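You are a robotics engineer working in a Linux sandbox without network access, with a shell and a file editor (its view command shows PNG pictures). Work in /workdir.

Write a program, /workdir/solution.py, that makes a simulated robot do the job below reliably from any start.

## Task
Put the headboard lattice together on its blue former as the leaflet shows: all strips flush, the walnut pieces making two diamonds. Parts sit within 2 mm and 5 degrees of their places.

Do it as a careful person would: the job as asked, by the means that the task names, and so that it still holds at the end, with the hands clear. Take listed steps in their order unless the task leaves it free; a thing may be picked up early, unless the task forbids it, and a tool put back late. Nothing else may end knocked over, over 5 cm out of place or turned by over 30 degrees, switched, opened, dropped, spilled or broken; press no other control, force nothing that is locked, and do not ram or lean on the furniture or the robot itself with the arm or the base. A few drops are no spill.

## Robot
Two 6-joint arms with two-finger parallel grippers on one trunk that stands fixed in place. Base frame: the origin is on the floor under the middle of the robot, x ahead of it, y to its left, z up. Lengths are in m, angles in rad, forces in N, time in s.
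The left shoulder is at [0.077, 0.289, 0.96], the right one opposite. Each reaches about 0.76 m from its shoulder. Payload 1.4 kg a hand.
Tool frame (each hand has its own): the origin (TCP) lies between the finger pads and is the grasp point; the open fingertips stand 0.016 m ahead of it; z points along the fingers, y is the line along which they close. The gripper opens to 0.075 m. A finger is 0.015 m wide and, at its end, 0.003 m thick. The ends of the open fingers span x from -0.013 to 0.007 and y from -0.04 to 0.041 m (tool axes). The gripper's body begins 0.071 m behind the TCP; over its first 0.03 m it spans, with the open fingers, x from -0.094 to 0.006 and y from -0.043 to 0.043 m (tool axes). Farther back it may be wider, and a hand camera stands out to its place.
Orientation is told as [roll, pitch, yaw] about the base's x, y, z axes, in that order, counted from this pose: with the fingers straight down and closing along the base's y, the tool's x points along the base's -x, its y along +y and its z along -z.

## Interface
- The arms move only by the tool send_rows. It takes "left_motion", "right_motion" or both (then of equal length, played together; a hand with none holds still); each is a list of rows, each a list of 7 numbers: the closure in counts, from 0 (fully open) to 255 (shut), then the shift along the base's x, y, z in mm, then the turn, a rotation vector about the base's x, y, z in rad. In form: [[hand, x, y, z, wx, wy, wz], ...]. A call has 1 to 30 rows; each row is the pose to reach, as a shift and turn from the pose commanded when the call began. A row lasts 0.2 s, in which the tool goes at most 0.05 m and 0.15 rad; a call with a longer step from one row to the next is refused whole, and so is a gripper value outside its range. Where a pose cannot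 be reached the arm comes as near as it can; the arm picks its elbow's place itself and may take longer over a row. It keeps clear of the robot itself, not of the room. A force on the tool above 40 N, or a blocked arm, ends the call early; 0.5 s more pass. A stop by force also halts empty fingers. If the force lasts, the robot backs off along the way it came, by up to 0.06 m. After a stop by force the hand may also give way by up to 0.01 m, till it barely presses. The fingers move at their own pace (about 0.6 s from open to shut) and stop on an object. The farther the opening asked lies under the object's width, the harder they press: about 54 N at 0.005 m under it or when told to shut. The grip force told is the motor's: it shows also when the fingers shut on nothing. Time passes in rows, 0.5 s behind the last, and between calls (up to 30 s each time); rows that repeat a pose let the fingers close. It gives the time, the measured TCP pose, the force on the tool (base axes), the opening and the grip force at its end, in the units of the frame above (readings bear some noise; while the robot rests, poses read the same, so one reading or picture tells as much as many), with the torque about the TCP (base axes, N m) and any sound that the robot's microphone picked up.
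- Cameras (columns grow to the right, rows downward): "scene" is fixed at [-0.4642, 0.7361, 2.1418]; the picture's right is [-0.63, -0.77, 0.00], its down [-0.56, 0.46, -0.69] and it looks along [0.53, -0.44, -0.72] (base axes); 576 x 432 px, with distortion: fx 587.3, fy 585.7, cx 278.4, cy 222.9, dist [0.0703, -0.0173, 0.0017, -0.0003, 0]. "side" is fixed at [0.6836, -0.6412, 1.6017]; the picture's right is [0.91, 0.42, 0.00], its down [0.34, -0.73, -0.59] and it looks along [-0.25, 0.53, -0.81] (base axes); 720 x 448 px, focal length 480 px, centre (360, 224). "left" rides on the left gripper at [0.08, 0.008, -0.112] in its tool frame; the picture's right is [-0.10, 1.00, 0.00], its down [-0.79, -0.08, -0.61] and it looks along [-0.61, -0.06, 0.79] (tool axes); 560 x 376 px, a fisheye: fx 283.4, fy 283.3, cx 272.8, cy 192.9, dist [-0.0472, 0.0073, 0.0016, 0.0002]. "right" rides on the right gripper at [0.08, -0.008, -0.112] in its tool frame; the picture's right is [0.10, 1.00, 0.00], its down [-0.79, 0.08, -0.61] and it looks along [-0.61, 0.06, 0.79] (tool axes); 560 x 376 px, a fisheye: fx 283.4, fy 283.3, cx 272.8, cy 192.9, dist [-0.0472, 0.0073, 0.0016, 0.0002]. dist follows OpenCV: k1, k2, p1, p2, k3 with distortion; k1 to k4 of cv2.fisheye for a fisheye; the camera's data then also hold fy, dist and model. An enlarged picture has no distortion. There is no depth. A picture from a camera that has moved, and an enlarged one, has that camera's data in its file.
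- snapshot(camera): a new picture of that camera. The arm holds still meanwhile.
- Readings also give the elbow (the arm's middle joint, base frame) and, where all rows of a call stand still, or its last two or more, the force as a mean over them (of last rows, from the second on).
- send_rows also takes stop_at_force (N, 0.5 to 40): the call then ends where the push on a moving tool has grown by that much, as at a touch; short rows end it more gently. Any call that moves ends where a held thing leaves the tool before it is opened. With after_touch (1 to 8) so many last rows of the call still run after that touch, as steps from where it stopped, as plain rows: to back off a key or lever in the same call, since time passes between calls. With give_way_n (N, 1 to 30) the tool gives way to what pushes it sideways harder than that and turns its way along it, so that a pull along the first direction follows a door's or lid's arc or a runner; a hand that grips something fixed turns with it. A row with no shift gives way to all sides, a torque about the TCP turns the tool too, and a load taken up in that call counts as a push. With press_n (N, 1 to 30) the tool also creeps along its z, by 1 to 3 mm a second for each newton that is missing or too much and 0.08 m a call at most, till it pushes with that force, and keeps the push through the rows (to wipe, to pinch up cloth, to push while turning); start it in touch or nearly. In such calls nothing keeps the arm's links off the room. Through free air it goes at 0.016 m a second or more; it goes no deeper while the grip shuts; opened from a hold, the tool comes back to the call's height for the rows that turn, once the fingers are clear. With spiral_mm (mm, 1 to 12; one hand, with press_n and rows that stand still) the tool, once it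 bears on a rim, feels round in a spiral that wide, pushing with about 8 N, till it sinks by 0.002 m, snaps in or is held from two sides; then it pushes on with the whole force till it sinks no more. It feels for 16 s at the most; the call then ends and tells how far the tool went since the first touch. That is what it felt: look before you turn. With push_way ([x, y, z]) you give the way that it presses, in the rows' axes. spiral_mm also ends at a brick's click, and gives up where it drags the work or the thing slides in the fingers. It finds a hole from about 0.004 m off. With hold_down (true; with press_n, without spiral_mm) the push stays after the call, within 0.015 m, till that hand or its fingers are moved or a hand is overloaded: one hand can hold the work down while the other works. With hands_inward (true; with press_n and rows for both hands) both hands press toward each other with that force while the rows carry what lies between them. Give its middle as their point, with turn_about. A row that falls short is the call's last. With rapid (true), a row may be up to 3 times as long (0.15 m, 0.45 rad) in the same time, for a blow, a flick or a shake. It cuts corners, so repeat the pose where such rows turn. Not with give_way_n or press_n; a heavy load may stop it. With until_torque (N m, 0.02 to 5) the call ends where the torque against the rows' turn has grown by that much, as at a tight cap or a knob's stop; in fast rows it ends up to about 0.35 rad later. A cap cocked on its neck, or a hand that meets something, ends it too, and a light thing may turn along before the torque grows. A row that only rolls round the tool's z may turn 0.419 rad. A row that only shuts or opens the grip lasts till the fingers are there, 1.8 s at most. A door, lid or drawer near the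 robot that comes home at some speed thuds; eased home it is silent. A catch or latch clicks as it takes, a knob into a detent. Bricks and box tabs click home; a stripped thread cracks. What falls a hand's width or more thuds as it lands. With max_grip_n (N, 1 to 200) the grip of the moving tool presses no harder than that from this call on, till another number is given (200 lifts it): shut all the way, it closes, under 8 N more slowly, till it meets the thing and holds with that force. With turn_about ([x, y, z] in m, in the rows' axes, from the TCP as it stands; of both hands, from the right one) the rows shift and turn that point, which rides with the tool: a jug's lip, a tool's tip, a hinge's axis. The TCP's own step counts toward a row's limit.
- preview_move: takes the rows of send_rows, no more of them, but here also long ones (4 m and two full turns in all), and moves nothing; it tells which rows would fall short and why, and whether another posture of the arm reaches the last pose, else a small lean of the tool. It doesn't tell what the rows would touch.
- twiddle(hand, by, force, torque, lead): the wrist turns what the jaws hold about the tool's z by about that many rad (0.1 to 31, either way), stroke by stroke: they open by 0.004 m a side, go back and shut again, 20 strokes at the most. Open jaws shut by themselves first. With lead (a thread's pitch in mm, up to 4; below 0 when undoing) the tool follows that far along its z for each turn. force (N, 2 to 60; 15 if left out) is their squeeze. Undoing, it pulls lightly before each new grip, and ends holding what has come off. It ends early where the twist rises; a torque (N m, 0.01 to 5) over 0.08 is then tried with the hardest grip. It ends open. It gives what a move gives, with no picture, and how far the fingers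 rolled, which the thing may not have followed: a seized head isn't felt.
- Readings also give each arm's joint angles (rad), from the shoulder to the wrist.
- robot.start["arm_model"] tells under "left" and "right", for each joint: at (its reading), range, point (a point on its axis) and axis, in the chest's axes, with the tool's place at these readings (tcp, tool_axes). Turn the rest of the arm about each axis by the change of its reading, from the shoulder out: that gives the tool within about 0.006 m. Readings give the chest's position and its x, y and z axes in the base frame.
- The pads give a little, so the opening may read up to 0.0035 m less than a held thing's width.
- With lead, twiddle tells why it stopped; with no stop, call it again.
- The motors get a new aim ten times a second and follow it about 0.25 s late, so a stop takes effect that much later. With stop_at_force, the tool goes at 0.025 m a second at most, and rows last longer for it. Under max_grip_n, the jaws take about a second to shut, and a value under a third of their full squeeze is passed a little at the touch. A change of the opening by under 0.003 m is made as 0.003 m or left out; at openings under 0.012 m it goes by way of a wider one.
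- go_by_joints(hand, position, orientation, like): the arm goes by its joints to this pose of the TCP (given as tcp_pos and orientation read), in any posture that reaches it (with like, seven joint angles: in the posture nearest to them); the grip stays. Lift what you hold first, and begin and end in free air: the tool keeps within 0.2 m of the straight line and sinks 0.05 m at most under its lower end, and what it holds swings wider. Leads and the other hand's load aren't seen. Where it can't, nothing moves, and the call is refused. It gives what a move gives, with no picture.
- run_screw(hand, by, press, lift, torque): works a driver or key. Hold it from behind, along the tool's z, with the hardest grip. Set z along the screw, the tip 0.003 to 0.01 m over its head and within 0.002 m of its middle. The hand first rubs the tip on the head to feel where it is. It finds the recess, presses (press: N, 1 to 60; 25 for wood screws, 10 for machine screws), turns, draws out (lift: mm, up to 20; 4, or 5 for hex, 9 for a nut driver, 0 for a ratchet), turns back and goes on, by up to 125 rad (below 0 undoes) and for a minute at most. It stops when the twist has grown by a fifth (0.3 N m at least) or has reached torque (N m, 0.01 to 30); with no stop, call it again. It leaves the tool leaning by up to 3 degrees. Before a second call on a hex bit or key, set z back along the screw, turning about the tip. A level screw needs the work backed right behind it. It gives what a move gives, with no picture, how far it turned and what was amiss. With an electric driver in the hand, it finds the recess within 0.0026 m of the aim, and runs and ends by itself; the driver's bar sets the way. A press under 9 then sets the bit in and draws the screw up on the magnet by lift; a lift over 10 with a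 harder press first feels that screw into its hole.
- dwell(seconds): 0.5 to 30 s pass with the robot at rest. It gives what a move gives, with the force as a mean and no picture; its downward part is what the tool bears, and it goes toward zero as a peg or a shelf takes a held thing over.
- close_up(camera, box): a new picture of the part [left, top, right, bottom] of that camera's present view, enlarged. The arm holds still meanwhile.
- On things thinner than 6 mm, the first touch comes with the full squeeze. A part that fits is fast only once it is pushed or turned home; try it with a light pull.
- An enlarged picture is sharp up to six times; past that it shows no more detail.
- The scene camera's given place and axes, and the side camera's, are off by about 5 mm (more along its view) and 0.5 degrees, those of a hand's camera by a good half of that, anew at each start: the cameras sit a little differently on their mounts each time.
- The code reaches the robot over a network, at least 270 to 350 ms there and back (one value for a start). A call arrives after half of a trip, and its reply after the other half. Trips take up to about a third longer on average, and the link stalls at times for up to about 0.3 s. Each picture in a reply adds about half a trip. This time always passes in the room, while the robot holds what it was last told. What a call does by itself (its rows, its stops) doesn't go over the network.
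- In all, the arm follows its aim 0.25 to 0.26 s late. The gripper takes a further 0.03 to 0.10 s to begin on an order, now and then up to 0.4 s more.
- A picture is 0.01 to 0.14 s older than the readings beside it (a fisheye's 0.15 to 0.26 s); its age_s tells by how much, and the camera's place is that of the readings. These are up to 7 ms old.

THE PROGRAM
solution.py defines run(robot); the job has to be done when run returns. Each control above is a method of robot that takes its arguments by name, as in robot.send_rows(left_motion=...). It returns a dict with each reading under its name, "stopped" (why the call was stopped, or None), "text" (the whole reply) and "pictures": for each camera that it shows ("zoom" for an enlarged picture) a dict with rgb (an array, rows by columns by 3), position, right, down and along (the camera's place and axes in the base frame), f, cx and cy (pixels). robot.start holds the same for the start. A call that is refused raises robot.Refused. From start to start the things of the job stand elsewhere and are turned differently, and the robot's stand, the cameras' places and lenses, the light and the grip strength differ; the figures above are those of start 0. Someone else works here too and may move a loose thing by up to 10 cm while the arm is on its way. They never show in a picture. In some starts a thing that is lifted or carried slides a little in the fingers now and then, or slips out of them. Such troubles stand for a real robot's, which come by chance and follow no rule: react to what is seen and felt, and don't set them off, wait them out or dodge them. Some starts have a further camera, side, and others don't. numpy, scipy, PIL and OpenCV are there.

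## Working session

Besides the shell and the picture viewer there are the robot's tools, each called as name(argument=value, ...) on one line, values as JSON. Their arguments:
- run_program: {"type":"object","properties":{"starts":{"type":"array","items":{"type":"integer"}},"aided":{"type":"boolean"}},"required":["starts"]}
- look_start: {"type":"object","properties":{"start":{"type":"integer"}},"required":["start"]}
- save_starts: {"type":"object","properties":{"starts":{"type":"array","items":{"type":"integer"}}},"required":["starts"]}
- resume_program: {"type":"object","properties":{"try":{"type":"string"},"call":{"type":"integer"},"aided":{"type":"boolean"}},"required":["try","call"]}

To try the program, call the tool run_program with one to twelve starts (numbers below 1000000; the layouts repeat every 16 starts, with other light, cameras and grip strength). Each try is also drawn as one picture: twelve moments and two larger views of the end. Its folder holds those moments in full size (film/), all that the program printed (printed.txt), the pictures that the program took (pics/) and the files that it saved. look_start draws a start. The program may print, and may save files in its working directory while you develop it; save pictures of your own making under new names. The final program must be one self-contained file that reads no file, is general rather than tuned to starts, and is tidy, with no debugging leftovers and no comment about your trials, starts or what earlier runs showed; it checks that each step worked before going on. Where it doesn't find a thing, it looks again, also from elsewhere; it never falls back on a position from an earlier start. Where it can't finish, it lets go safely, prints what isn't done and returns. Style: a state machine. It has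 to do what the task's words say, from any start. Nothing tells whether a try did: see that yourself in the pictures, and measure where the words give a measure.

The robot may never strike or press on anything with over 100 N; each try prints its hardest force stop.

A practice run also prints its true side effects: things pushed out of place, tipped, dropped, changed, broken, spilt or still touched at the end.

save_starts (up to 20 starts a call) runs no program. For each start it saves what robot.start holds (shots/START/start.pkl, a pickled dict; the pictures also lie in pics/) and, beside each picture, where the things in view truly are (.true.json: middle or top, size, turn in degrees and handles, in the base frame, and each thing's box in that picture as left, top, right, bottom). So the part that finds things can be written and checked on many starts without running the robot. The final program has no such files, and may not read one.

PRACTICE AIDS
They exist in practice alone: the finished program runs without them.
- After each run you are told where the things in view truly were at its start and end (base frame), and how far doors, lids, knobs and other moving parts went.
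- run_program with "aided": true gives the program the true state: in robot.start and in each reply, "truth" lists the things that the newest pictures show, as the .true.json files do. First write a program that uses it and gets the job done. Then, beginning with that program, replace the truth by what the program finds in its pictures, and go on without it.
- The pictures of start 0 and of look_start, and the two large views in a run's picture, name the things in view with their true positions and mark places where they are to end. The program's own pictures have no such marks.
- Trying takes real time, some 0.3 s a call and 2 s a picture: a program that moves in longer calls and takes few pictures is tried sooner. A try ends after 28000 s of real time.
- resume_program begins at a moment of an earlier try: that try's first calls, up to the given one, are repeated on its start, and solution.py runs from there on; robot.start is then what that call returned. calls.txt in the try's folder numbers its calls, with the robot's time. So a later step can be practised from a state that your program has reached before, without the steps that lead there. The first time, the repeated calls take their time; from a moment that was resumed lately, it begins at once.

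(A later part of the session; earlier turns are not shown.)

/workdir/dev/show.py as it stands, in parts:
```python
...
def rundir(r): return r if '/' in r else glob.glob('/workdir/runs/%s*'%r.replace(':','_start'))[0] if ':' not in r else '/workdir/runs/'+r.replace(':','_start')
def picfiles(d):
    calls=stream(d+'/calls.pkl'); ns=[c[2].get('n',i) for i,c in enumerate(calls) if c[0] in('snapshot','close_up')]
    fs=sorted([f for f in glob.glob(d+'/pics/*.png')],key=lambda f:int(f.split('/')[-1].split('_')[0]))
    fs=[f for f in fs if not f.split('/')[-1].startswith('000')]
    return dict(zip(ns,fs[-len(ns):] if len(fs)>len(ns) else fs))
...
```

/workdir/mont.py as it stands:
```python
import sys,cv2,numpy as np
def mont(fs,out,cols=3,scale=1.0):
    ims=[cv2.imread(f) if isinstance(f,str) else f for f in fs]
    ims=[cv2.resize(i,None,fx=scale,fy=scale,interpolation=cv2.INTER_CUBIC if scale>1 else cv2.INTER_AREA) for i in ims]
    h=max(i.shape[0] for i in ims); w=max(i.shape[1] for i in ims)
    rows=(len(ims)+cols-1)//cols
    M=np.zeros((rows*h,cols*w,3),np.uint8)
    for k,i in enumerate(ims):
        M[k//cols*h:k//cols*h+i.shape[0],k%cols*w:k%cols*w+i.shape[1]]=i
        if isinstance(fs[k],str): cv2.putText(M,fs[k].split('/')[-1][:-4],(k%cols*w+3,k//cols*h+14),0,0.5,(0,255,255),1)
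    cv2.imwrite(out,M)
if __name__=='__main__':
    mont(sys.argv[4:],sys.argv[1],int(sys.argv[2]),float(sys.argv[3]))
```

```bash
cd /workdir && cat src/i_job.py; cat dev/sol_full.py dev/sol_resume.py; cat build.sh ed.py
```

```text
# ---------------------------------------------------------------- the job

PLATE_HEIGHT = 0.763                      # a first guess; the pictures settle it
FORMER_DOUBT = (0.03, 0.03, 0.03, 0.1, 0.1, 0.1)
FLUSH = 1.2                               # mm
PATIENCE = 12                             # troubles in a row before giving up
# Points of the board to look at (from the former's middle), and the way to look across them, in degrees:
# all round the former first, then wherever a part may have got to.
VIEWS = ((-0.12, -0.31, 90), (0.06, -0.3, 90), (-0.17, 0, 0), (-0.05, 0.29, 90),
         (-0.05, 0.38, 90), (-0.05, 0.22, 90), (-0.2, -0.15, 0), (-0.05, -0.22, 90), (0, -0.4, 90), (0, 0, 0), (-0.2, 0.15, 0),
         (-0.15, -0.33, 0), (0.05, -0.33, 0), (0.1, 0.3, 45), (-0.15, 0.33, 135), (0, -0.5, 90), (0, 0.48, 90), (0.15, 0, 0))
CLEAR_RAY = np.array([0, -0.38, 1])       # through the middle of what a camera sees beyond the fingertips


class State(enum.Enum):
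    CALIBRATE = "learn the arms' errors from the former"
    CHOOSE = "choose the next part and place"
    SURVEY = "find the loose parts"
    MAKE_ROOM = "draw a lying part clear of what hems it in"
    PICK = "pick a part up"
    ROUTE = "find a way on for the held part"
    HAND_OVER = "hand the part over, to turn it upright"
    LAY_DOWN = "lay the part down, to take it anew"
    SEAT = "guide the part into its place"
    CHECK = "see whether the part sits flush"
    INSPECT = "look the lattice over"
    PRESS = "press a part down"
    SLIDE = "slide the former"
    RECOVER = "get clear after a trouble"
    FINISH = "let go and clear the hands"
    END = "end"


class Job:
    """The state machine: each state is a method that returns the next state."""

    def __init__(self, robot):
        readings = dict(robot.start)
        self.robot = robot
        self.left, self.right = self.arms = [Arm(robot, readings, side) for side in ("left", "right")]
        self.scene = Scene(level((0.5, 0, PLATE_HEIGHT)))
        self.calibrated = self.reviewed = False
        self.arm, self.place = self.right, PLACES[0]           # what is being worked with and on
        self.part = self.grasp = self.load = self.where = None
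        self.lost = None                                       # where a part was last, that has to be found again
        self.unchecked = []                                    # filled places that have yet to be seen flush
        self.doubtful = set()                                  # and those that never were
        self.shunned = []                                      # poses of the hand from which a part was not got
        self.tries = collections.Counter()

    def run(self, state=State.CALIBRATE):
        while state is not State.END:
            try:
                state = getattr(self, state.name.lower())()
            except (Trouble, self.robot.Refused) as trouble:
                print(f"Could not {state.value}: {trouble}")
                progress = len(self.scene.filled)
                self.tries[progress] += 1
                state = (State.END if state is State.FINISH else
                         State.RECOVER if self.tries[progress] <= PATIENCE else State.FINISH)
        for place in [*self.scene.empty(), *self.doubtful.union(self.unchecked)]:
            print(f"Not done: {place.name}")

    # ---- helpers

    @property
    def clear_height(self):
        return self.scene.former[2, 3] + CARRYING_HEIGHT + 10 * MM

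    def planner(self):
        return Planner(self.arms, self.scene, self.shunned)

    def park(self, arm):
        goal = hand_pose(arm.base * (1, 1, 0) + (0.2, arm.sign * 0.17, PLATE_HEIGHT + 0.19), arm.sign * 30 * DEG)
        if np.linalg.norm(gap(arm.pose, goal)[:3]) > 0.04:
            arm.travel(goal, self.clear_height)

    def use(self, arm):
        self.park(other_arm(self.arms, arm))
        self.arm = arm
        return arm

    def look_at(self, point, across, distance, slant=5, detail=None):
        """A picture from above a point, looking along a heading or against it, with the narrowed fingers out of the way."""
        options = []
        for arm, back, turn, lean, nearer in itertools.product(self.arms, (0, 180), (0, -25, 25, -50, 50), (5, -10, 20, 35), (0, 0.06, 0.12)):
            target = point + unit(arm.base - point) * (1, 1, 0) * nearer
            pose = arm.sighting_pose(target, distance, (across + back + turn) * DEG, lean * DEG, ray=CLEAR_RAY)
            options.append((abs(turn) / 100 + abs(lean - slant) / 80 + 8 * nearer + 0.15 * (arm is not self.arm)
                            + max(0, -0.05 - arm.sign * pose[1, 3]) * 5 + max(0.3, arm.strain(pose)), arm, pose))
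        options.sort(key=lambda option: option[0])
        arm, pose = next((option[1:] for option in options if posture_cost(*option[1:]) < HOPELESS), (None, None))
        if arm is None:
            raise Trouble("no hand gets there to look")
        self.use(arm).opening = 13 * MM
        arm.travel(pose, self.clear_height)
        return arm.look(detail)

    def vet(self, picture):
        """Ticks off the parts that a picture shows flush; tells how high the first one's ends stand, and if it is there."""
        scene, places = self.scene, self.unchecked
        former = scene.see_former(picture)
        heights = [scene.see_place(picture, former, place, 0.9 if i else 2) for i, place in enumerate(places)]
        self.unchecked = [place for place, ends in zip(places, heights) if ends is None or ends.mean() > FLUSH
                          or ends.max() > FLUSH * (1.3 + 0.5 * bool(self.tries[State.PRESS, place]))]
        return heights[0], scene.occupied(picture, former, places[0])

    def take(self, arm, kind, grasp, locate):
        """Comes down on a part, whose pose locate() tells from a fresh look, and shuts the fingers on it."""
        arm.settle(grasp.before(locate(), 0.02), 2 * MM, tries=2)
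        pose = locate()
        goal = pose @ grasp.approach

        def too_high():
            return gap(goal, arm.pose)[:3] @ pose[:3, :3] @ grasp.back > 4.5 * MM

        arm.glide(goal, 5 * MM)
        if too_high():
            arm.grip(grasp.width + 7 * MM)
        arm.settle(goal, 1.8 * MM, tries=2)
        if too_high() or apart(arm.pose, goal) > 8 * MM:
            raise Trouble(f"the fingers do not get down beside the {kind.name}")
        miss = inv(goal) @ arm.pose
        arm.grip(0)
        load = Load(arm, kind, grasp.hold @ shift(miss[:3, 3] * (1, 0, 1)) @ turn_about(Y * rotvec(miss[:3, :3])), grasp.width)
        load.check()
        return load

    def locator(self, arm, part, others=()):
        """A function that finds a loose part anew from where the arm stands."""
        def locate():
            pose = self.scene.see_part(arm, part.kind, part.pose, others)
            if pose is None:
                raise Trouble(f"the {part.kind.name} is not where it was")
            before, part.pose = part.pose, pose
            if face_toward(before[2]) != face_toward(pose[2]) and not others:
                self.scene.note(Part(part.kind, pose))
                self.lost = None
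                raise Trouble(f"the {part.kind.name} lies otherwise than it seemed")
            return pose
        return locate

    # ---- states

    def calibrate(self):
        calibration = None
        for arm in (self.right, self.left):
            picture, fit = self.find_former(self.use(arm))
            calibration = calibration or Calibration(self.arms, level((*fit.pose[:2, 3], PLATE_HEIGHT), yaw_of(fit.pose)))
            calibration.add(arm, picture, fit)
            for turn, lean, roll, distance in ((45, 0, 0, 0.35), (50, 20, -20, 0.3), (0, 0, 15, 0.37), (0, 25, 0, 0.3),
                                               (-55, 0, 0, 0.35), (-30, 15, 20, 0.32)):
                target = calibration.former[:3, 3]
                poses = (arm.sighting_pose(target + unit(arm.base - target) * (1, 1, 0) * back, distance,
                                           arm.bearing(target) + arm.sign * turn * DEG,
                                           (lean + more) * DEG, arm.sign * roll * DEG)
                         for back, more in ((0, 0), (0.03, 5), (0.06, 10), (0.1, 10), (0.14, 15)))
                pose = next((pose for pose in poses if arm.strain(pose) < 0.7), None)
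                if pose is not None:
                    arm.travel(pose, self.clear_height)
                    picture = arm.look()
                    fit = Fit(picture, [(FORMER, np.eye(4))], calibration.former, FORMER_DOUBT, radius=30)
                    if fit.quality > 0.5 and fit.count > 60:
                        calibration.add(arm, picture, fit)
        self.scene, self.calibrated = Scene(calibration.former), True
        return State.CHOOSE

    def find_former(self, arm):
        for x, y, yaw in ((0.38, 0.1, -10), (0.34, 0.03, -35), (0.36, 0.25, 0), (0.3, 0.15, -15)):
            place = (x, arm.sign * y, PLATE_HEIGHT + 0.22)
            arm.travel(hand_pose(place, arm.sign * yaw * DEG, 12 * DEG), self.clear_height)
            picture = arm.look()
            guess = spot_former(picture, PLATE_HEIGHT)
            if guess is not None:
                arm.cast_of_light = arm.cast_of_light + colour_cast(picture, guess)
                picture = arm.look()
                fit = Fit(picture, [(FORMER, np.eye(4))], guess, FORMER_DOUBT, radius=45)
                if fit.quality > 0.5 and fit.count > 60:
                    return picture, fit
        raise Trouble("the former is not to be seen")

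    def choose(self):
        scene, empty = self.scene, self.scene.empty()
        if self.unchecked:
            return State.INSPECT
        if not empty:
            if apart(scene.former, scene.home) > 0.03 and self.tries[State.SLIDE] < 8:
                self.where = scene.home
                return State.SLIDE
            if self.reviewed:
                return State.FINISH
            self.unchecked, self.doubtful, self.reviewed = list(scene.filled), set(), True
            return State.INSPECT
        places = [place for place in empty if place.step == empty[0].step]
        parts = scene.supply(places[0].kind)
        if not parts or self.lost is not None:
            return State.SURVEY
        planner = self.planner()
        cost, self.part, self.place, arm, self.grasp = planner.choice(
            [part for part in parts if scene.on_former(part.pose)] or parts, places)
        if scene.filled and self.tries[State.SLIDE] < 5 and (cost > 1.5 or places[0].kind is not LONG):
            self.where = planner.nearer((17 if cost < HOPELESS else 12) * MM)
            if self.where is not None:
                return State.SLIDE
        if cost == HOPELESS:
            scene.loose = [part for part in scene.loose if part not in parts]
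            raise Trouble(f"no {places[0].kind.name} can be brought to its place")
        self.use(arm)
        failures = sum(np.linalg.norm(gap(hand, self.part.pose)[:3]) < self.part.kind.length * 0.6 for hand in self.shunned)
        if face_toward(self.part.pose[2]) % 2 and failures > self.tries[State.MAKE_ROOM, len(scene.filled)]:
            return State.MAKE_ROOM
        return State.PICK

    def survey(self):
        scene, needed, lost = self.scene, self.scene.empty()[0].kind, self.lost
        turn = 37 * self.tries[State.SURVEY]
        aside = rot(Z * turn * DEG) @ X * 0.03 * bool(turn)
        views = [(scene.home[:3, 3] + (x, y, -PLATE) + aside, across) for x, y, across in VIEWS]
        if lost is not None:
            point = np.r_[lost[:2, 3], views[0][0][2]]
            views.sort(key=lambda view: np.linalg.norm(view[0] - point))
            views.insert(0, (point, yaw_of(lost) / DEG + 90))
        for point, across in views:
            picture = self.look_at(point, across, 0.36)
            scene.see_loose(picture, point, {*scene.missing(), needed}, on_top=self.tries[State.PICK] > 0)
            if not scene.missing():
                break
        self.lost = None
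        self.tries[State.SURVEY] += 1
        if not scene.supply(needed):
            raise Trouble(f"no {needed.name} is to be seen")
        return State.CHOOSE

    def make_room(self):
        scene, arm, part, grasp = self.scene, self.arm, self.part, self.grasp
        self.tries[State.MAKE_ROOM, len(scene.filled)] += 1
        scene.loose.remove(part)
        self.lost, arm.opening = part.pose, 0
        arm.travel(grasp.before(part.pose, 0.04), self.clear_height)
        pose = self.locator(arm, part)()
        way = scene.open_side(arm.look(), part.kind, pose) * 10 * MM
        touch = grasp.before(pose @ shift(-X * grasp.hold[0, 3]), LYING_DEPTH * MM)
        arm.settle(shift(Z * 0.015) @ touch, 2 * MM)
        wipe(arm, touch, way)
        arm.rise(0.03)
        scene.note(Part(part.kind, shift(way) @ pose))
        self.lost, arm.opening = None, grasp.opening
        return State.CHOOSE

    def pick(self):
        arm, part, grasp = self.arm, self.part, self.grasp
        self.tries[State.PICK] += 1
        self.scene.loose.remove(part)
        self.lost, arm.opening = part.pose, grasp.opening
        self.shunned.append(part.pose @ grasp.approach)
        arm.travel(grasp.before(part.pose, 0.035), self.clear_height)
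        self.load = self.take(arm, part.kind, grasp, self.locator(arm, part))
        arm.rise(0.04)
        self.load.check()
        self.shunned.pop()
        self.lost = None
        return State.ROUTE

    def route(self):
        load = self.load
        if load.kind is DIAGONAL and face_toward(-load.hold[:, 2]) == 2:
            load.hold = turn_about(X * np.pi) @ load.hold
        self.tries[load] += 1
        if self.tries[load] <= 3:
            self.scene.see_hold(load.arm.look(), load)
            cost, state, self.where = self.planner().routing(load, self.place)
            if cost < HOPELESS:
                return state
        self.where = self.planner().setting_aside(load, self.part.pose)
        self.tries[len(self.scene.filled)] += 1
        return State.LAY_DOWN

    def hand_over(self):
        load, (pose, grasp) = self.load, self.where
        giver, taker = load.arm, other_arm(self.arms, load.arm)
        giver.travel(pose @ load.hold, pose[2, 3] - 0.02)
        load.check()
        taker.opening = grasp.opening
        taker.travel(grasp.before(load.pose, 0.04), pose[2, 3])
        others = [(hand_shape(load.width), giver.pose)]
        self.load = self.take(taker, load.kind, grasp, self.locator(taker, Part(load.kind, load.pose), others))
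        giver.grip(load.width + 16 * MM)
        giver.glide(giver.pose @ shift(-Z * 0.04), 8 * MM)
        self.use(taker)
        self.load.check()
        return State.ROUTE

    def lay_down(self):
        scene, load, arm = self.scene, self.load, self.load.arm
        arm.travel(shift(Z * 0.02) @ scene.former @ self.where @ load.hold, self.clear_height)
        load.check()
        pose = scene.former @ self.where
        if scene.on_former(pose):
            pose = scene.see_former(arm.look(), [load.body]) @ self.where
        arm.settle(shift(Z * 10 * MM) @ pose @ load.hold, 2 * MM, 3 * MM, 2)
        arm.glide(shift(-Z * 3 * MM) @ pose @ load.hold, 2 * MM)
        scene.note(Part(load.kind, load.pose))
        self.load = None
        arm.let_go(load.width, arm.pose)
        return State.CHOOSE

    def seat(self):
        scene, load, at = self.scene, self.load, self.scene.former @ self.where
        inward = inv(at)[:3, :3] @ (load.arm.base - at[:3, 3])
        signs = np.where((load.hold[0, 3] if load.kind is LONG else inward[0], inward[1]) > np.zeros(2), 1, -1)
        signs *= ((1, 1), (1, -1), (-1, 1), (-1, -1))[self.tries[self.place] % 4]
        self.tries[self.place] += 1
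        seating = Seating(scene, load, self.where, signs)
        self.unchecked = list(scene.filled)
        {LONG: seating.long_strip, SHORT: seating.short_strip, DIAGONAL: seating.diagonal}[load.kind]()
        seating.push_home()
        scene.fill(self.place)
        self.load, self.unchecked, self.reviewed = None, [self.place] + self.unchecked * (self.tries[self.place] > 1), False
        return State.CHECK

    def check(self):
        self.arm.grip(WIDE)
        self.vet(self.arm.look(self.scene.corners(self.unchecked[0])))
        return State.CHOOSE

    def inspect(self):
        scene, place = self.scene, self.unchecked[0]
        at, sights = scene.former @ place.pose, []
        for turn in (90, 45, 135):
            picture = self.look_at(at[:3, 3], yaw_of(at) / DEG + turn, 0.2 + place.kind.length / 4, 22, scene.corners(place))
            sights.append(self.vet(picture))
            if place not in self.unchecked:
                return State.CHOOSE
        there = sum(there for _, there in sights) > 1
        self.tries[State.PRESS, place] += 1
        presses = self.tries[State.PRESS, place]
        if there and presses % 3:
            slope = sum(ends[0] - ends[1] for ends, _ in sights if ends is not None) or (-1) ** presses
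            self.where = apply(place.pose, (0.35 * place.kind.length * np.sign(slope), 0, HEIGHT / 2 * MM))
            return State.PRESS
        self.unchecked.remove(place)
        if there and (presses > 3 or place.kind is not scene.filled[-1].kind):
            self.doubtful.add(place)
            return State.CHOOSE
        scene.filled.remove(place)
        if there:
            scene.note(Part(place.kind, at))
        else:
            self.lost = at
        raise Trouble(f"{place.name} is not in its place")

    def press(self):
        scene = self.scene
        point = apply(scene.former, self.where)
        cost, arm, pose = cheapest((posture_cost(arm, pose) + abs(lean) / 100, arm, pose) for arm in self.arms for lean in range(-10, 35, 5)
                                   for pose in [hand_pose(point, arm.bearing(point), lean * DEG)])
        if cost == HOPELESS:
            raise Trouble("it is out of reach")
        self.use(arm).opening = 0
        arm.travel(shift(Z * 0.04) @ pose, self.clear_height)
        pose[:3, 3] = apply(scene.see_former(arm.look()), self.where)
        arm.settle(shift(Z * 0.022) @ pose, 1.5 * MM)
        push(arm, pose, 8)
        arm.rise(0.025)
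        return State.CHECK

    def slide(self):
        scene, goal = self.scene, self.where
        self.tries[State.SLIDE] += 1
        cost, *choice = self.planner().handle(goal)
        if cost == HOPELESS:
            raise Trouble("there is nothing to hold it by")
        place, arm, grasp = choice
        self.use(arm).opening = opening_for(grasp.width)
        arm.travel(grasp.before(scene.former @ place.pose, 0.035), self.clear_height)
        self.unchecked = [place]
        load = self.take(arm, place.kind, grasp, lambda: scene.see_former(arm.look()) @ place.pose)
        start = arm.pose
        drag(arm, goal @ inv(scene.former) @ start, scene.former[:3, 3] - start[:3, 3])
        scene.former = level((*(arm.pose @ inv(start) @ scene.former)[:2, 3], scene.former[2, 3]), yaw_of(scene.former))
        arm.let_go(load.width, arm.pose)
        return State.CHECK

    def recover(self):
        if self.load and not self.load.held:
            self.lost, self.load = self.load.pose, None
        for arm in self.arms:
            if not (self.load and self.load.arm is arm):
                if arm.opening == 0:
                    arm.grip(opening_for(arm.reading("gripper_width")))
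                if arm.pose[2, 3] < self.clear_height - 0.02 or self.load and apart(arm.pose, self.load.arm.pose) < 0.25:
                    arm.glide(arm.pose @ shift(-Z * 0.04), 6 * MM)
        if self.load:
            arm = self.use(self.load.arm)
            arm.rise(self.clear_height - 0.02 - arm.pose[2, 3])
        return State.ROUTE if self.load else State.CHOOSE if self.calibrated else State.CALIBRATE

    def finish(self):
        if self.load and self.load.held:
            self.where = self.planner().setting_aside(self.load, self.part.pose)
            self.lay_down()
        for arm in self.arms:
            self.park(arm)
        return State.END


def run(robot):
    Job(robot).run()
import sys; sys.path.insert(0,'/workdir/dev')
from tap import *
@guard
def run(robot):
    count=[0]
    def halt(job,name,err):
        count[0]+=err is not None
        return count[0]>=7
    HALT[0]=halt
    core.Job(robot).run()
import sys; sys.path.insert(0,'/workdir/dev')
from tap import *
# resume.txt: lines of run call state halt-state
@guard
def run(robot):
    start=os.getcwd().split('_')[-1]
    RUN,CALL,STATE,END=[l.split() for l in open('/workdir/dev/resume.txt') if l.split()[0].endswith('_'+start)][0]
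    job,state=load(robot,RUN,int(CALL),STATE); count=[0]; first=[1]
    def halt(job,name,err):
        count[0]+=err is not None
        if first: first.pop(); return False
        return count[0]>=3 or name==END
    HALT[0]=halt
    job.run(state)
#!/bin/bash
cd /workdir; cat src/[a-z]_*.py > dev/core.py
import sys
def sub(f,old,new,count=1):
    p='/workdir/src/'+f+'.py'; s=open(p).read()
    assert s.count(old)>=1,(f,old[:60])
    assert count!=1 or s.count(old)==1,('many',f,old[:60])
    open(p,'w').write(s.replace(old,new))
def between(f,start,end,new):
    p='/workdir/src/'+f+'.py'; s=open(p).read(); assert s.count(start)==1,(f,start,s.count(start))
    i=s.index(start); j=s.index(end,i+len(start)) if end else len(s)
    open(p,'w').write(s[:i]+new+s[j:])
```

```bash
cd /workdir && cat dev/tap.py && cat dev/tr.py | head -40 && sed -n 1,200p runs/033_start28/out.txt | cut -c1-170 | awk 'NR>=1' | grep -n -E "state|Could|>>" | head -60
```

```text
"""dev only: logs calls, fits and prints"""
import sys,pickle,time,copy,os,traceback,glob
os.environ['OMP_NUM_THREADS']='1'
import numpy as np, cv2, core
from core import MM,DEG,inv,gap
cv2.setNumThreads(1)
np.set_printoptions(precision=1,suppress=True,linewidth=200)
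OUT=None
def say(*a):
    global OUT
    if OUT is None: OUT=open('out.txt','w',buffering=1)
    print(*a,file=OUT)
class Tap:
    def __init__(s,robot):
        s.r=robot; s.start=robot.start; s.Refused=robot.Refused; s.f=open('calls.pkl','wb'); s.dump('start',{},robot.start); s.truth=robot.start.get('truth')
    def dump(s,name,kw,r):
        r=dict(r); r['n']=N[0]
        if name!='start' and r.get('pictures'): r['pictures']={c:{k:v for k,v in p.items() if k!='rgb'} for c,p in r['pictures'].items()}
        pickle.dump((name,kw,r),s.f); s.f.flush()
    def __getattr__(s,name):
        fn=getattr(s.r,name)
        def call(**kw):
            r=fn(**kw); N[0]+=1; s.dump(name,kw,r); CLOCK[0]=r.get('clock',CLOCK[0])
            if r.get('truth'): s.truth=r['truth']
            if r.get('stopped'): say('#%d'%N[0],'STOP',r['stopped'])
            for k in r:
                if 'out of reach' in k: say('#%d'%N[0],'REACH',r[k])
            return r
        return call
N=[0]; CLOCK=[0]; VERBOSE=[False]
NAME={id(core.FORMER):'former',id(core.LONG.shape):'long',id(core.SHORT.shape):'short',id(core.DIAGONAL.shape):'diag'}
LAST=[None]
_init=core.Fit.__init__
def init(self,picture,group,guess,doubt,others=(),radius=12):
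    t=time.process_time(); _init(self,picture,group,guess,doubt,others,radius)
    d=core.gap(guess,self.pose); R=guess[:3,:3]; name=NAME.get(id(group[0][0]),'?'); LAST.append(self); del LAST[:-30]
    if VERBOSE[0]: say('#%d'%N[0],'fit',name,'q %.2f n %d'%(self.quality,self.count),'at',self.pose[:3,3]*1000,'d',R.T@d[:3]*1000,np.degrees(R.T@d[3:]),'%.2fs'%(time.process_time()-t))
    if self.count:
        with open('fits.pkl','ab') as f: pickle.dump(dict(n=N[0],name=name,q=self.quality,uv=self.pixels.astype(np.float32),good=self.good.astype(np.float32),seen=self.seen,pose=self.pose,cam=picture.pose,hand=picture.hand[1]),f)
core.Fit.__init__=init
def guard(fn):
    def run(robot):
        try: fn(Tap(robot))
        except Halt: pass
        except BaseException: say(traceback.format_exc()); raise
    return run
class Halt(BaseException): pass
def objects():
    o={k:getattr(core,k) for k in ('LONG','SHORT','DIAGONAL','FORMER')}
    o.update({k+'.shape':getattr(core,k).shape for k in ('LONG','SHORT','DIAGONAL')}); o.update({'P%d'%i:p for i,p in enumerate(core.PLACES)}); return o
def save(job,state):
    ids={id(v):k for k,v in objects().items()}
    class P(pickle.Pickler):
        def persistent_id(self,o): return 'robot' if isinstance(o,Tap) else ids.get(id(o))
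    for a in job.arms: a.readings.pop('pictures',None)
    os.makedirs('st',exist_ok=True)
    with open('st/%d_%s.pkl'%(N[0],state),'wb') as f: P(f).dump(job.__dict__)
def load(robot,run,n,state='*'):
    path=sorted(glob.glob('/workdir/runs/%s/st/%d_%s.pkl'%(run,n,state)),key=os.path.getmtime)[0]; o=objects()
    class U(pickle.Unpickler):
        def persistent_load(self,k): return robot if k=='robot' else o[k]
    job=core.Job.__new__(core.Job); job.__dict__.update(U(open(path,'rb')).load()); N[0]=n
    return job,core.State[path.split('/')[-1].split('_',1)[1][:-4].upper()]
def wrap(owner,name,fn):
    old=getattr(owner,name); setattr(owner,name,lambda *a,**k: fn(old,*a,**k))
def P3(p): return '[%.0f %.0f %.0f y%.0f up%.1f]'%(*p[:3,3]*1000,np.degrees(core.yaw_of(p)),p[2,2])
def six(A,B):
    D=inv(A)@B; return ' '.join('%.1f'%v for v in D[:3,3]*1000)+' | '+' '.join('%.1f'%v for v in np.degrees(core.rotvec(D[:3,:3])))
def find(old,picture,kind,*a):
    v=VERBOSE[0]; VERBOSE[0]=False; t=time.process_time(); r=old(picture,kind,*a); VERBOSE[0]=v
    say('#%d'%N[0],' found',kind.name,'%.1fs'%(time.process_time()-t),*[P3(f.pose)+'%.2f'%f.quality for f in r]); return r
wrap(core,'find_parts',find)
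HALT=[lambda job,name,err: False]
def state(name):
    def fn(old,job):
        save(job,name); t=time.process_time()
        if HALT[0](job,name,None): raise Halt
        if name not in('choose','route'): say('#%d'%N[0],name.upper(),job.arm.side,'t%.0f'%CLOCK[0],*([job.place.name[4:-17]] if name in('seat','lay_down') else []))
        try: r=old(job)
        except (core.Trouble,job.robot.Refused) as e:
            say('#%d'%N[0],'TROUBLE in',name,':',e)
            if HALT[0](job,name,e): save(job,'recover'); raise Halt
            raise
        if name=='choose' and r.name=='PICK':
            g=job.grasp.approach; say('#%d'%N[0],'CHOOSE %.1fs'%(time.process_time()-t),job.part.kind.name,P3(job.part.pose),'along %.0f dir'%(g[0,3]*1000),np.round(g[:3,2]*10)/10)
        if name in('calibrate','slide'): say('  former',P3(job.scene.former))
        return r
    wrap(core.Job,name,fn)
for s in core.State:
    if s.name!='END': state(s.name.lower())
def fm(v): return 'x%5.1f A%5.1f %5.1f B%5.1f %5.1f r%5.1f'%tuple(v[:6])
def play(old,s,*m):
    try: old(s,*m)
    finally:
        a=s.arm; R=(s.place@s.mirror)[:3,:3]
        say('#%-4d play '%N[0],fm(s.stance_at(a.pose)),' f %4.1f %4.1f %4.1f'%tuple(R.T@np.array(a.readings.get(a.side+'_mean force',(0,0,0)))))
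wrap(core.Seating,'play',play)
def look(old,s):
    p,h=s.place,s.load.hold; old(s)
    say('#%-4d look '%N[0],fm(s.stance_at(s.arm.pose)),' q %.2f %.2f'%(LAST[-3].quality,LAST[-2].quality),'dF',gap(p,s.place)[:3]/MM,'dH',six(h,s.load.hold))
wrap(core.Seating,'look',look)
def see_place(old,sc,pic,F,place,w):
    r=old(sc,pic,F,place,w)
    if w>1 or r is not None and r.max()>core.FLUSH: say('#%-4d place'%N[0],place.name[4:-17],r,'q %.2f %.2f'%(LAST[-2].quality,LAST[-1].quality)); return r
wrap(core.Scene,'see_place',see_place)
def see_part(old,sc,arm,kind,pose,*a):
    del LAST[:]; r=old(sc,arm,kind,pose,*a); b=max(LAST,key=lambda f:f.quality); say('#%-4d part  q %.2f'%(N[0],b.quality),six(pose,b.pose if r is None else r),'' if r is not None else 'REJECTED'); return r
wrap(core.Scene,'see_part',see_part)
def take(old,job,arm,kind,grasp,*a):
    l=old(job,arm,kind,grasp,*a); say('#%-4d took  w %.1f'%(N[0],arm.reading('gripper_width')*1000),six(grasp.hold,l.hold)); return l
wrap(core.Job,'take',take)
_load=load
def load(*a,**k):
    job,st=_load(*a,**k); job.__dict__.setdefault('doubtful',set())
    for p in job.scene.loose: p.credit=p.quality+0.15*(p.kind is core.LONG)
    return job,st
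import sys,glob,re
# tr.py run[:start] [before] [pattern]
nb=int(sys.argv[2]) if len(sys.argv)>2 else 5; pat=sys.argv[3] if len(sys.argv)>3 else ''
for d in sorted(glob.glob('/workdir/runs/'+(sys.argv[1].replace(':','_start') if ':' in sys.argv[1] else sys.argv[1]+'_*'))):
    L=[l.rstrip() for l in open(d+'/out.txt') if 'found' not in l]; print('==',d.split('/')[-1]); last=-1
    for i,l in enumerate(L):
        if ('TROUBLE' in l or 'Traceback' in l) and re.search(pat,l):
            for j in range(max(i-nb,last+1),i+1): print(re.sub(' +',' ',L[j])[:130])
            last=i; print()
```

```bash
cd /workdir && ls runs/033_start28 runs/033_start28/film; cat dev/off.py dev/show.py; cat t13.py
```

```text
runs/033_start28:
calls.pkl
calls.txt
film
film.png
fits.pkl
out.txt
pics
printed.txt
solution.py
st

runs/033_start28/film:
00_0s.png
01_48s.png
02_101s.png
03_136s.png
04_197s.png
05_285s.png
06_393s.png
07_564s.png
08_790s.png
09_928s.png
10_1098s.png
11_1231s.png
"""offline: rebuild job + picture of a call"""
import sys,os,glob,json,pickle; sys.path.insert(0,'/workdir/dev'); os.environ['OMP_NUM_THREADS']='1'
os.makedirs('/tmp/off',exist_ok=True); os.chdir('/tmp/off')
import tap,core,cv2,numpy as np
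from core import *
from tap import P3,six
from show import stream,rundir,picfiles
tap.OUT=sys.stdout if os.environ.get('V') else open('/dev/null','w')
class Run:
    def __init__(s,r):
        s.d=rundir(r); s.calls={c[2]['n']:c for c in stream(s.d+'/calls.pkl')}; s.pf=picfiles(s.d)
        s.states=sorted((int(os.path.basename(f).split('_')[0]),os.path.getmtime(f),os.path.basename(f)[:-4].split('_',1)[1]) for f in glob.glob(s.d+'/st/*'))
        s.start=int(s.d.split('start')[-1])
    def state(s,n): return [t for t in s.states if t[0]<n][-1]
    def at(s,n):
        m,_,name=s.state(n); job,_=tap.load(s,os.path.basename(s.d),m,name); tap.N[0]=n
        for k in range(m+1,n+1):
            if s.calls[k][0]=='send_rows':
                job.left.readings.update(s.calls[k][2]); getattr(job,list(s.calls[k][1])[0][:-7]).take_readings()
        name,kw,r=s.calls[n]; arm=getattr(job,kw['camera']); data=dict(list(r['pictures'].values())[0]); data['rgb']=cv2.imread(s.pf[n])[...,::-1].copy()
        s.snapshot=lambda **k:dict(pictures={kw['camera']:data})
        return job,arm,arm.look()
    def pics(s,state): return [n for n in s.pf if s.state(n)[2]==state]
def truth(st):
    T={}
    for f in glob.glob('/workdir/shots/%d/pics/*.true.json'%(st%16)):
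        for t in json.load(open(f))['things']: T[tuple(t['centre'])]=t
    return [(LONG if 'long' in t['name'] else SHORT if 'short' in t['name'] else DIAGONAL,np.array(c),t['yaw']) for c,t in T.items()]
import sys; sys.path.insert(0,'/workdir/dev'); sys.path.insert(0,'/workdir')
import pickle,glob,numpy as np,cv2
from mont import mont
def stream(f):
    out=[]
    try:
        with open(f,'rb') as h:
            while True: out.append(pickle.load(h))
    except (EOFError,FileNotFoundError,pickle.UnpicklingError): return out
def rundir(r): return r if '/' in r else glob.glob('/workdir/runs/%s*'%r.replace(':','_start'))[0] if ':' not in r else '/workdir/runs/'+r.replace(':','_start')
def picfiles(d):
    calls=stream(d+'/calls.pkl'); ns=[c[2].get('n',i) for i,c in enumerate(calls) if c[0] in('snapshot','close_up')]
    fs=sorted([f for f in glob.glob(d+'/pics/*.png')],key=lambda f:int(f.split('/')[-1].split('_')[0]))
    fs=[f for f in fs if not f.split('/')[-1].startswith('000')]
    return dict(zip(ns,fs[-len(ns):] if len(fs)>len(ns) else fs))
def overlay(d,n,k=1,crop=None,marks=True,fits=None,pf=None):
    pf=pf or picfiles(d); n=min(pf,key=lambda m:abs(m-n)); im=cv2.imread(pf[n]); x0=y0=0
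    if crop: x0,y0,x1,y1=crop; im=im[y0:y1,x0:x1]
    im=cv2.resize(im,None,fx=k,fy=k,interpolation=cv2.INTER_CUBIC)
    if marks:
      for f in fits or stream(d+'/fits.pkl'):
        if f['n']==n and f['q']>=marks-1:
            for uv,g in zip(f['uv'],f['good']):
                p=(uv-(x0,y0)+.5)*k-.5; cv2.circle(im,(int(p[0]*16),int(p[1]*16)),int(7*max(k,1.5)),(0,255,0) if g>0.5 else (0,0,255),-1,cv2.LINE_AA,4)
    cv2.putText(im,'#%d'%n,(3,14),0,0.5,(0,255,255),1); return im
if __name__=='__main__':
    # show.py run:start cols scale marks(0 none, 1+minq) crop|- n...
    d=rundir(sys.argv[1]); crop=None if sys.argv[5]=='-' else [int(v) for v in sys.argv[5].split(',')]
    fits=stream(d+'/fits.pkl'); pf=picfiles(d)
    mont([overlay(d,int(n),float(sys.argv[3]),crop,float(sys.argv[4]),fits,pf) for n in sys.argv[6:]],'/workdir/v/a.png',int(sys.argv[2]),1.0)
import sys,time; sys.path.insert(0,'dev')
from t12 import layout
from core import *
for st in map(int,sys.argv[1:]):
    arms,F,loose=layout(st); sc=Scene(F)
    for k,p in loose: sc.loose.append(Part(k,p))
    out=[]; t0=time.time()
    while sc.empty():
        e=sc.empty(); places=[p for p in e if p.step==e[0].step]; parts=[p for p in sc.loose if p.kind is e[0].kind]
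        pl=Planner(arms,sc,[]); cost,part,place,arm,g=pl.choice(parts,places)
        goal=pl.nearer(.017 if cost<np.inf else .012) if sc.filled and (e[0].kind is not LONG or cost>1.5) else None
        if goal is not None:
            h=pl.handle(goal); out.append('pull%.2f,%.2f(%.1f)'%(*goal[:2,3],h[0])); sc.former=goal; continue
        if cost==np.inf: out.append('FAIL %s'%[p.pose[:3,3] for p in parts]); break
        s=pl.routing(Load(arm,part.kind,g.hold,g.width),place)[1].name[0]
        out.append('%s%s%s%.1f'%(arm.side[0],'' if s=='S' else s,'/' if not np.allclose(g.hold,g.approach) else '',cost)); sc.loose.remove(part); sc.filled.append(place)
    if apart(sc.former,sc.home)>.03: out.append('back(%.1f)'%Planner(arms,sc,[]).handle(sc.home)[0])
    print(st,'%.2f,%.2f'%tuple(F[:2,3]),'%.0fs'%(time.time()-t0),*out,flush=True)
```

```bash
cd /workdir && grep -v -E "play|found" runs/033_start28/out.txt | cut -c1-150 | sed -n 14,75p; (python t13.py 0 1 2 3 4 5 6 7 > /tmp/p1.txt & python t13.py 8 9 10 11 12 13 14 15 > /tmp/p2.txt; wait; cat /tmp/p1.txt /tmp/p2.txt)
```

```text
#70 PICK left t209
#72   part  q 0.91 8.1 -2.5 -2.3 | -1.5 -0.8 -0.2 
#75   part  q 0.85 1.7 -1.5 0.4 | -1.0 -0.0 0.2 
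#79   took  w 58.1 -1.2 0.0 -1.6 | 0.0 -0.1 -0.0
#81 SEAT left t227 long strip at x -70, y 0
#83   look  x -7.2 A -8.8  35.7 B-10.3  46.4 r -7.3  q 0.87 0.76 dF [-0.8  0.4 -0.2] dH -0.1 0.0 0.0 | -0.0 0.2 0.0
#91 CHECK left t260
#93   place long strip at x -70, y 0 [0.1 0.1] q 0.77 0.78
#93 CHOOSE 0.7s long strip [392 51 749 y-89 up1.0] along -35 dir [ 0.   0.4 -0.9]
#93 PICK left t262
#95   part  q 0.86 -5.7 2.2 -0.1 | 3.0 0.5 -0.2 
#97   part  q 0.84 -0.1 0.5 0.3 | 0.9 0.0 0.0 
#101  took  w 58.1 -1.8 0.0 -1.2 | -0.0 -0.4 0.0
#103 LAY_DOWN left t279 long strip at x 70, y 0
#110 SLIDE left t295
#118  took  w 58.1 0.1 0.0 -1.4 | -0.0 0.0 -0.0
  former [567 76 763 y1 up1.0]
#130 CHECK left t333
#132  place long strip at x -70, y 0 [-0.1  0. ] q 0.74 0.74
#132 SLIDE left t334
#140  took  w 58.1 -1.1 0.0 -1.6 | 0.0 -0.3 -0.0
  former [476 75 763 y1 up1.0]
#157 CHECK left t383
#159  place long strip at x -70, y 0 [ 0.1 -0.1] q 0.80 0.80
#159 CHOOSE 0.0s long strip [574 61 783 y-89 up1.0] along -35 dir [ 0.   0.4 -0.9]
#159 PICK left t384
#161  part  q 0.08 -15.9 -4.9 1.4 | -89.9 0.8 0.8 REJECTED
#161 TROUBLE in pick : the long strip is not where it was
#161 RECOVER left t389
#161 SURVEY left t389
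#207 TROUBLE in survey : no long strip is to be seen
#207 RECOVER left t602
#207 SURVEY left t602
#251 TROUBLE in survey : no long strip is to be seen
#251 RECOVER left t797
#251 SURVEY left t797
#295 TROUBLE in survey : no long strip is to be seen
#295 RECOVER left t1006
#295 SURVEY left t1006
#319 CHOOSE 0.4s long strip [443 84 791 y-89 up-1.0] along -35 dir [0.1 0.  1. ]
#319 PICK left t1124
#321  part  q 0.93 0.1 -1.2 7.6 | -0.0 0.8 0.2 
#323  part  q 0.96 -0.0 -0.4 0.2 | -0.0 0.0 -0.1 
#326  took  w 9.1 -0.8 0.0 0.5 | -0.0 -0.1 0.0
#328 HAND_OVER left t1145
#332  part  q 0.59 -8.1 -7.7 -3.7 | -0.2 -0.0 -0.2 REJECTED
#332 TROUBLE in hand_over : the long strip is not where it was
#332 RECOVER left t1159
#335 HAND_OVER left t1166
#338  part  q 0.59 -10.2 -6.7 -3.6 | 0.3 -0.2 0.1 REJECTED
#338 TROUBLE in hand_over : the long strip is not where it was
#338 RECOVER left t1172
#341 HAND_OVER left t1180
#344  part  q 0.48 10.5 -7.1 -4.6 | 0.2 -0.2 0.3 
#346  part  q 0.61 12.5 1.3 0.1 | 0.2 -0.1 0.6 
#348  took  w 19.0 1.6 -0.0 0.1 | 0.0 0.8 0.0
#352 HAND_OVER right t1203
#356  part  q 0.51 -10.8 0.3 -8.7 | 1.4 -0.4 -1.4 
#359  part  q 0.55 -1.2 -1.1 1.5 | 1.2 -0.3 0.3 
#364 TROUBLE in hand_over : the long strip is not in the fingers
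0 0.56,0.00 14s l0.4 l0.3 r1.4 l0.2 pull0.47,0.02(0.2) l0.1 l0.1 l0.1 l1.4 r0.0 r0.0 r0.3 rL2.1 r0.1 r0.3 r1.5 rL2.5 back(0.4)
1 0.61,0.00 15s l0.7 l0.7 pull0.53,0.00(0.5) l0.3 pull0.47,0.01(0.4) l0.1 l0.1 l0.1 l0.1 l0.4 r0.0 r0.1 r0.3 r1.4 r0.7 r1.1 r1.8 rH4.2 back(0.4)
2 0.46,-0.10 12s r0.1 r0.1 r0.1 r0.1 l0.1 l0.3 lL2.1 lL2.1 r0.0 r0.0 r0.0 r0.0 r0.0 r1.1 rL2.2 rH4.2
3 0.51,-0.05 8s r0.2 r0.1 r0.0 l0.2 l0.1 l0.3 lL2.2 lL2.2 r0.0 r0.0 r0.4 r0.1 r0.1 r0.3 r0.5 rL2.4
4 0.61,-0.10 8s r0.5 r0.3 pull0.53,-0.10(0.4) r0.2 l0.4 pull0.47,-0.10(0.4) l0.3 l0.3 lL2.1 lL2.1 r0.0 r0.0 r0.0 r0.1 r0.1 r0.0 r/1.9 rL/4.2 back(0.4)
5 0.51,-0.15 7s r0.2 r0.1 r0.0 r0.1 r0.2 l0.3 lL2.3 lL2.2 r0.0 r0.0 r0.0 r0.1 r0.1 r0.6 r0.8 rL3.5
6 0.56,0.05 15s l0.3 l0.1 l0.1 pull0.47,0.05(0.4) l0.1 l0.1 l0.1 l0.1 l0.2 r0.0 r0.1 r0.5 rL2.1 r0.0 r0.5 rL2.2 rL/3.2 back(0.4)
7 0.51,0.00 14s l0.3 l0.1 l0.1 l0.1 l0.1 l0.3 l0.1 lL2.2 r0.0 r0.0 r0.5 rL2.2 r0.1 r0.6 rL2.5 rL/3.6
8 0.56,0.00 26s l0.4 l0.3 r1.4 pull0.50,0.00(0.4) l0.2 l0.1 l0.2 l0.1 lL2.2 r0.0 r0.0 r0.4 rL2.2 r0.0 r0.5 rL/3.5 rH4.2 back(0.4)
9 0.56,-0.10 22s r0.3 r0.1 r0.1 pull0.49,-0.10(0.4) l0.4 l0.1 l0.3 lL2.2 lL2.2 r0.0 r0.0 r0.0 r0.0 r0.0 r/1.2 rL/3.9 rH4.2 back(0.4)
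10 0.46,-0.05 13s r0.1 r0.0 r0.1 l0.1 l0.1 l0.3 lL2.1 lL2.2 r0.0 r0.0 r0.0 r0.1 r0.0 r0.1 rL2.2 rL3.7
11 0.61,-0.05 7s r0.5 r0.3 pull0.54,-0.05(0.5) rL2.3 pull0.47,-0.05(0.4) l0.1 l0.1 l0.3 l0.4 lL2.2 r0.0 r0.0 r0.0 r0.0 r0.1 r0.1 r0.1 rL2.7 back(0.4)
12 0.61,0.05 12s l0.5 l0.3 pull0.53,0.06(0.5) l0.2 pull0.47,0.06(0.4) l0.1 l0.1 l0.1 l0.1 l0.2 r0.0 r0.0 r0.5 rL2.2 r0.3 r0.6 l/3.2 rL/3.5 back(0.4)
13 0.56,-0.10 14s r0.3 r0.1 r0.1 pull0.47,-0.10(0.4) l0.3 l0.1 l0.3 lL2.1 lL2.1 r0.0 r0.0 r0.0 r0.0 r0.4 r1.8 rH4.2 rH/7.6 back(0.4)
14 0.56,-0.10 7s r0.3 r0.1 r0.1 pull0.47,-0.10(0.4) l0.3 l0.1 l0.3 lL2.1 lL2.1 r0.0 r0.0 r0.0 r0.1 r0.0 r0.1 r0.0 rL2.7 back(0.4)
15 0.51,-0.10 6s r0.1 r0.0 r0.0 r0.2 l0.1 l0.3 lL2.2 lL2.2 r0.0 r0.0 r0.0 r0.0 r0.0 r0.1 r0.2 rL3.7
```

View /workdir/runs/033_start28/film.png

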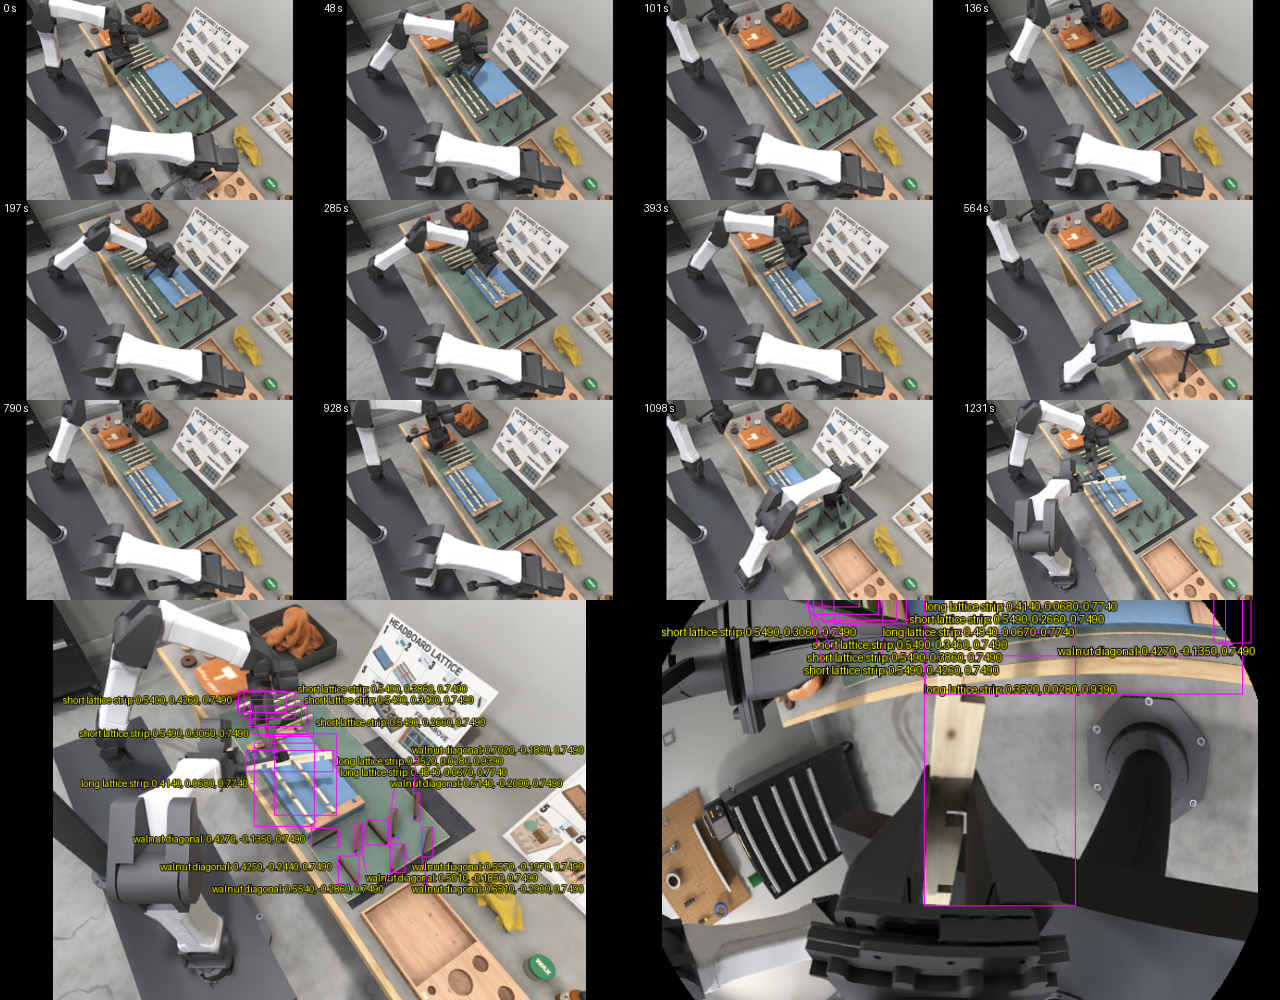

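```bash
cd /workdir && python dev/show.py 033:28 3 0.8 0 - 105 112 132 134 161 321 && grep -E "^#(10[3-9]|11[0-9]) " runs/033_start28/out.txt | cut -c1-150; python - <<'E'
import sys; sys.path.insert(0,'/workdir/dev')
from show import *
print(sorted(n for n in picfiles(rundir('033:28')) if 100<n<165))
E
```

```text
#103 LAY_DOWN left t279 long strip at x 70, y 0
#110 SLIDE left t295
#118  took  w 58.1 0.1 0.0 -1.4 | -0.0 0.0 -0.0
[103, 105, 112, 115, 132, 134, 136, 159, 161, 163]
```

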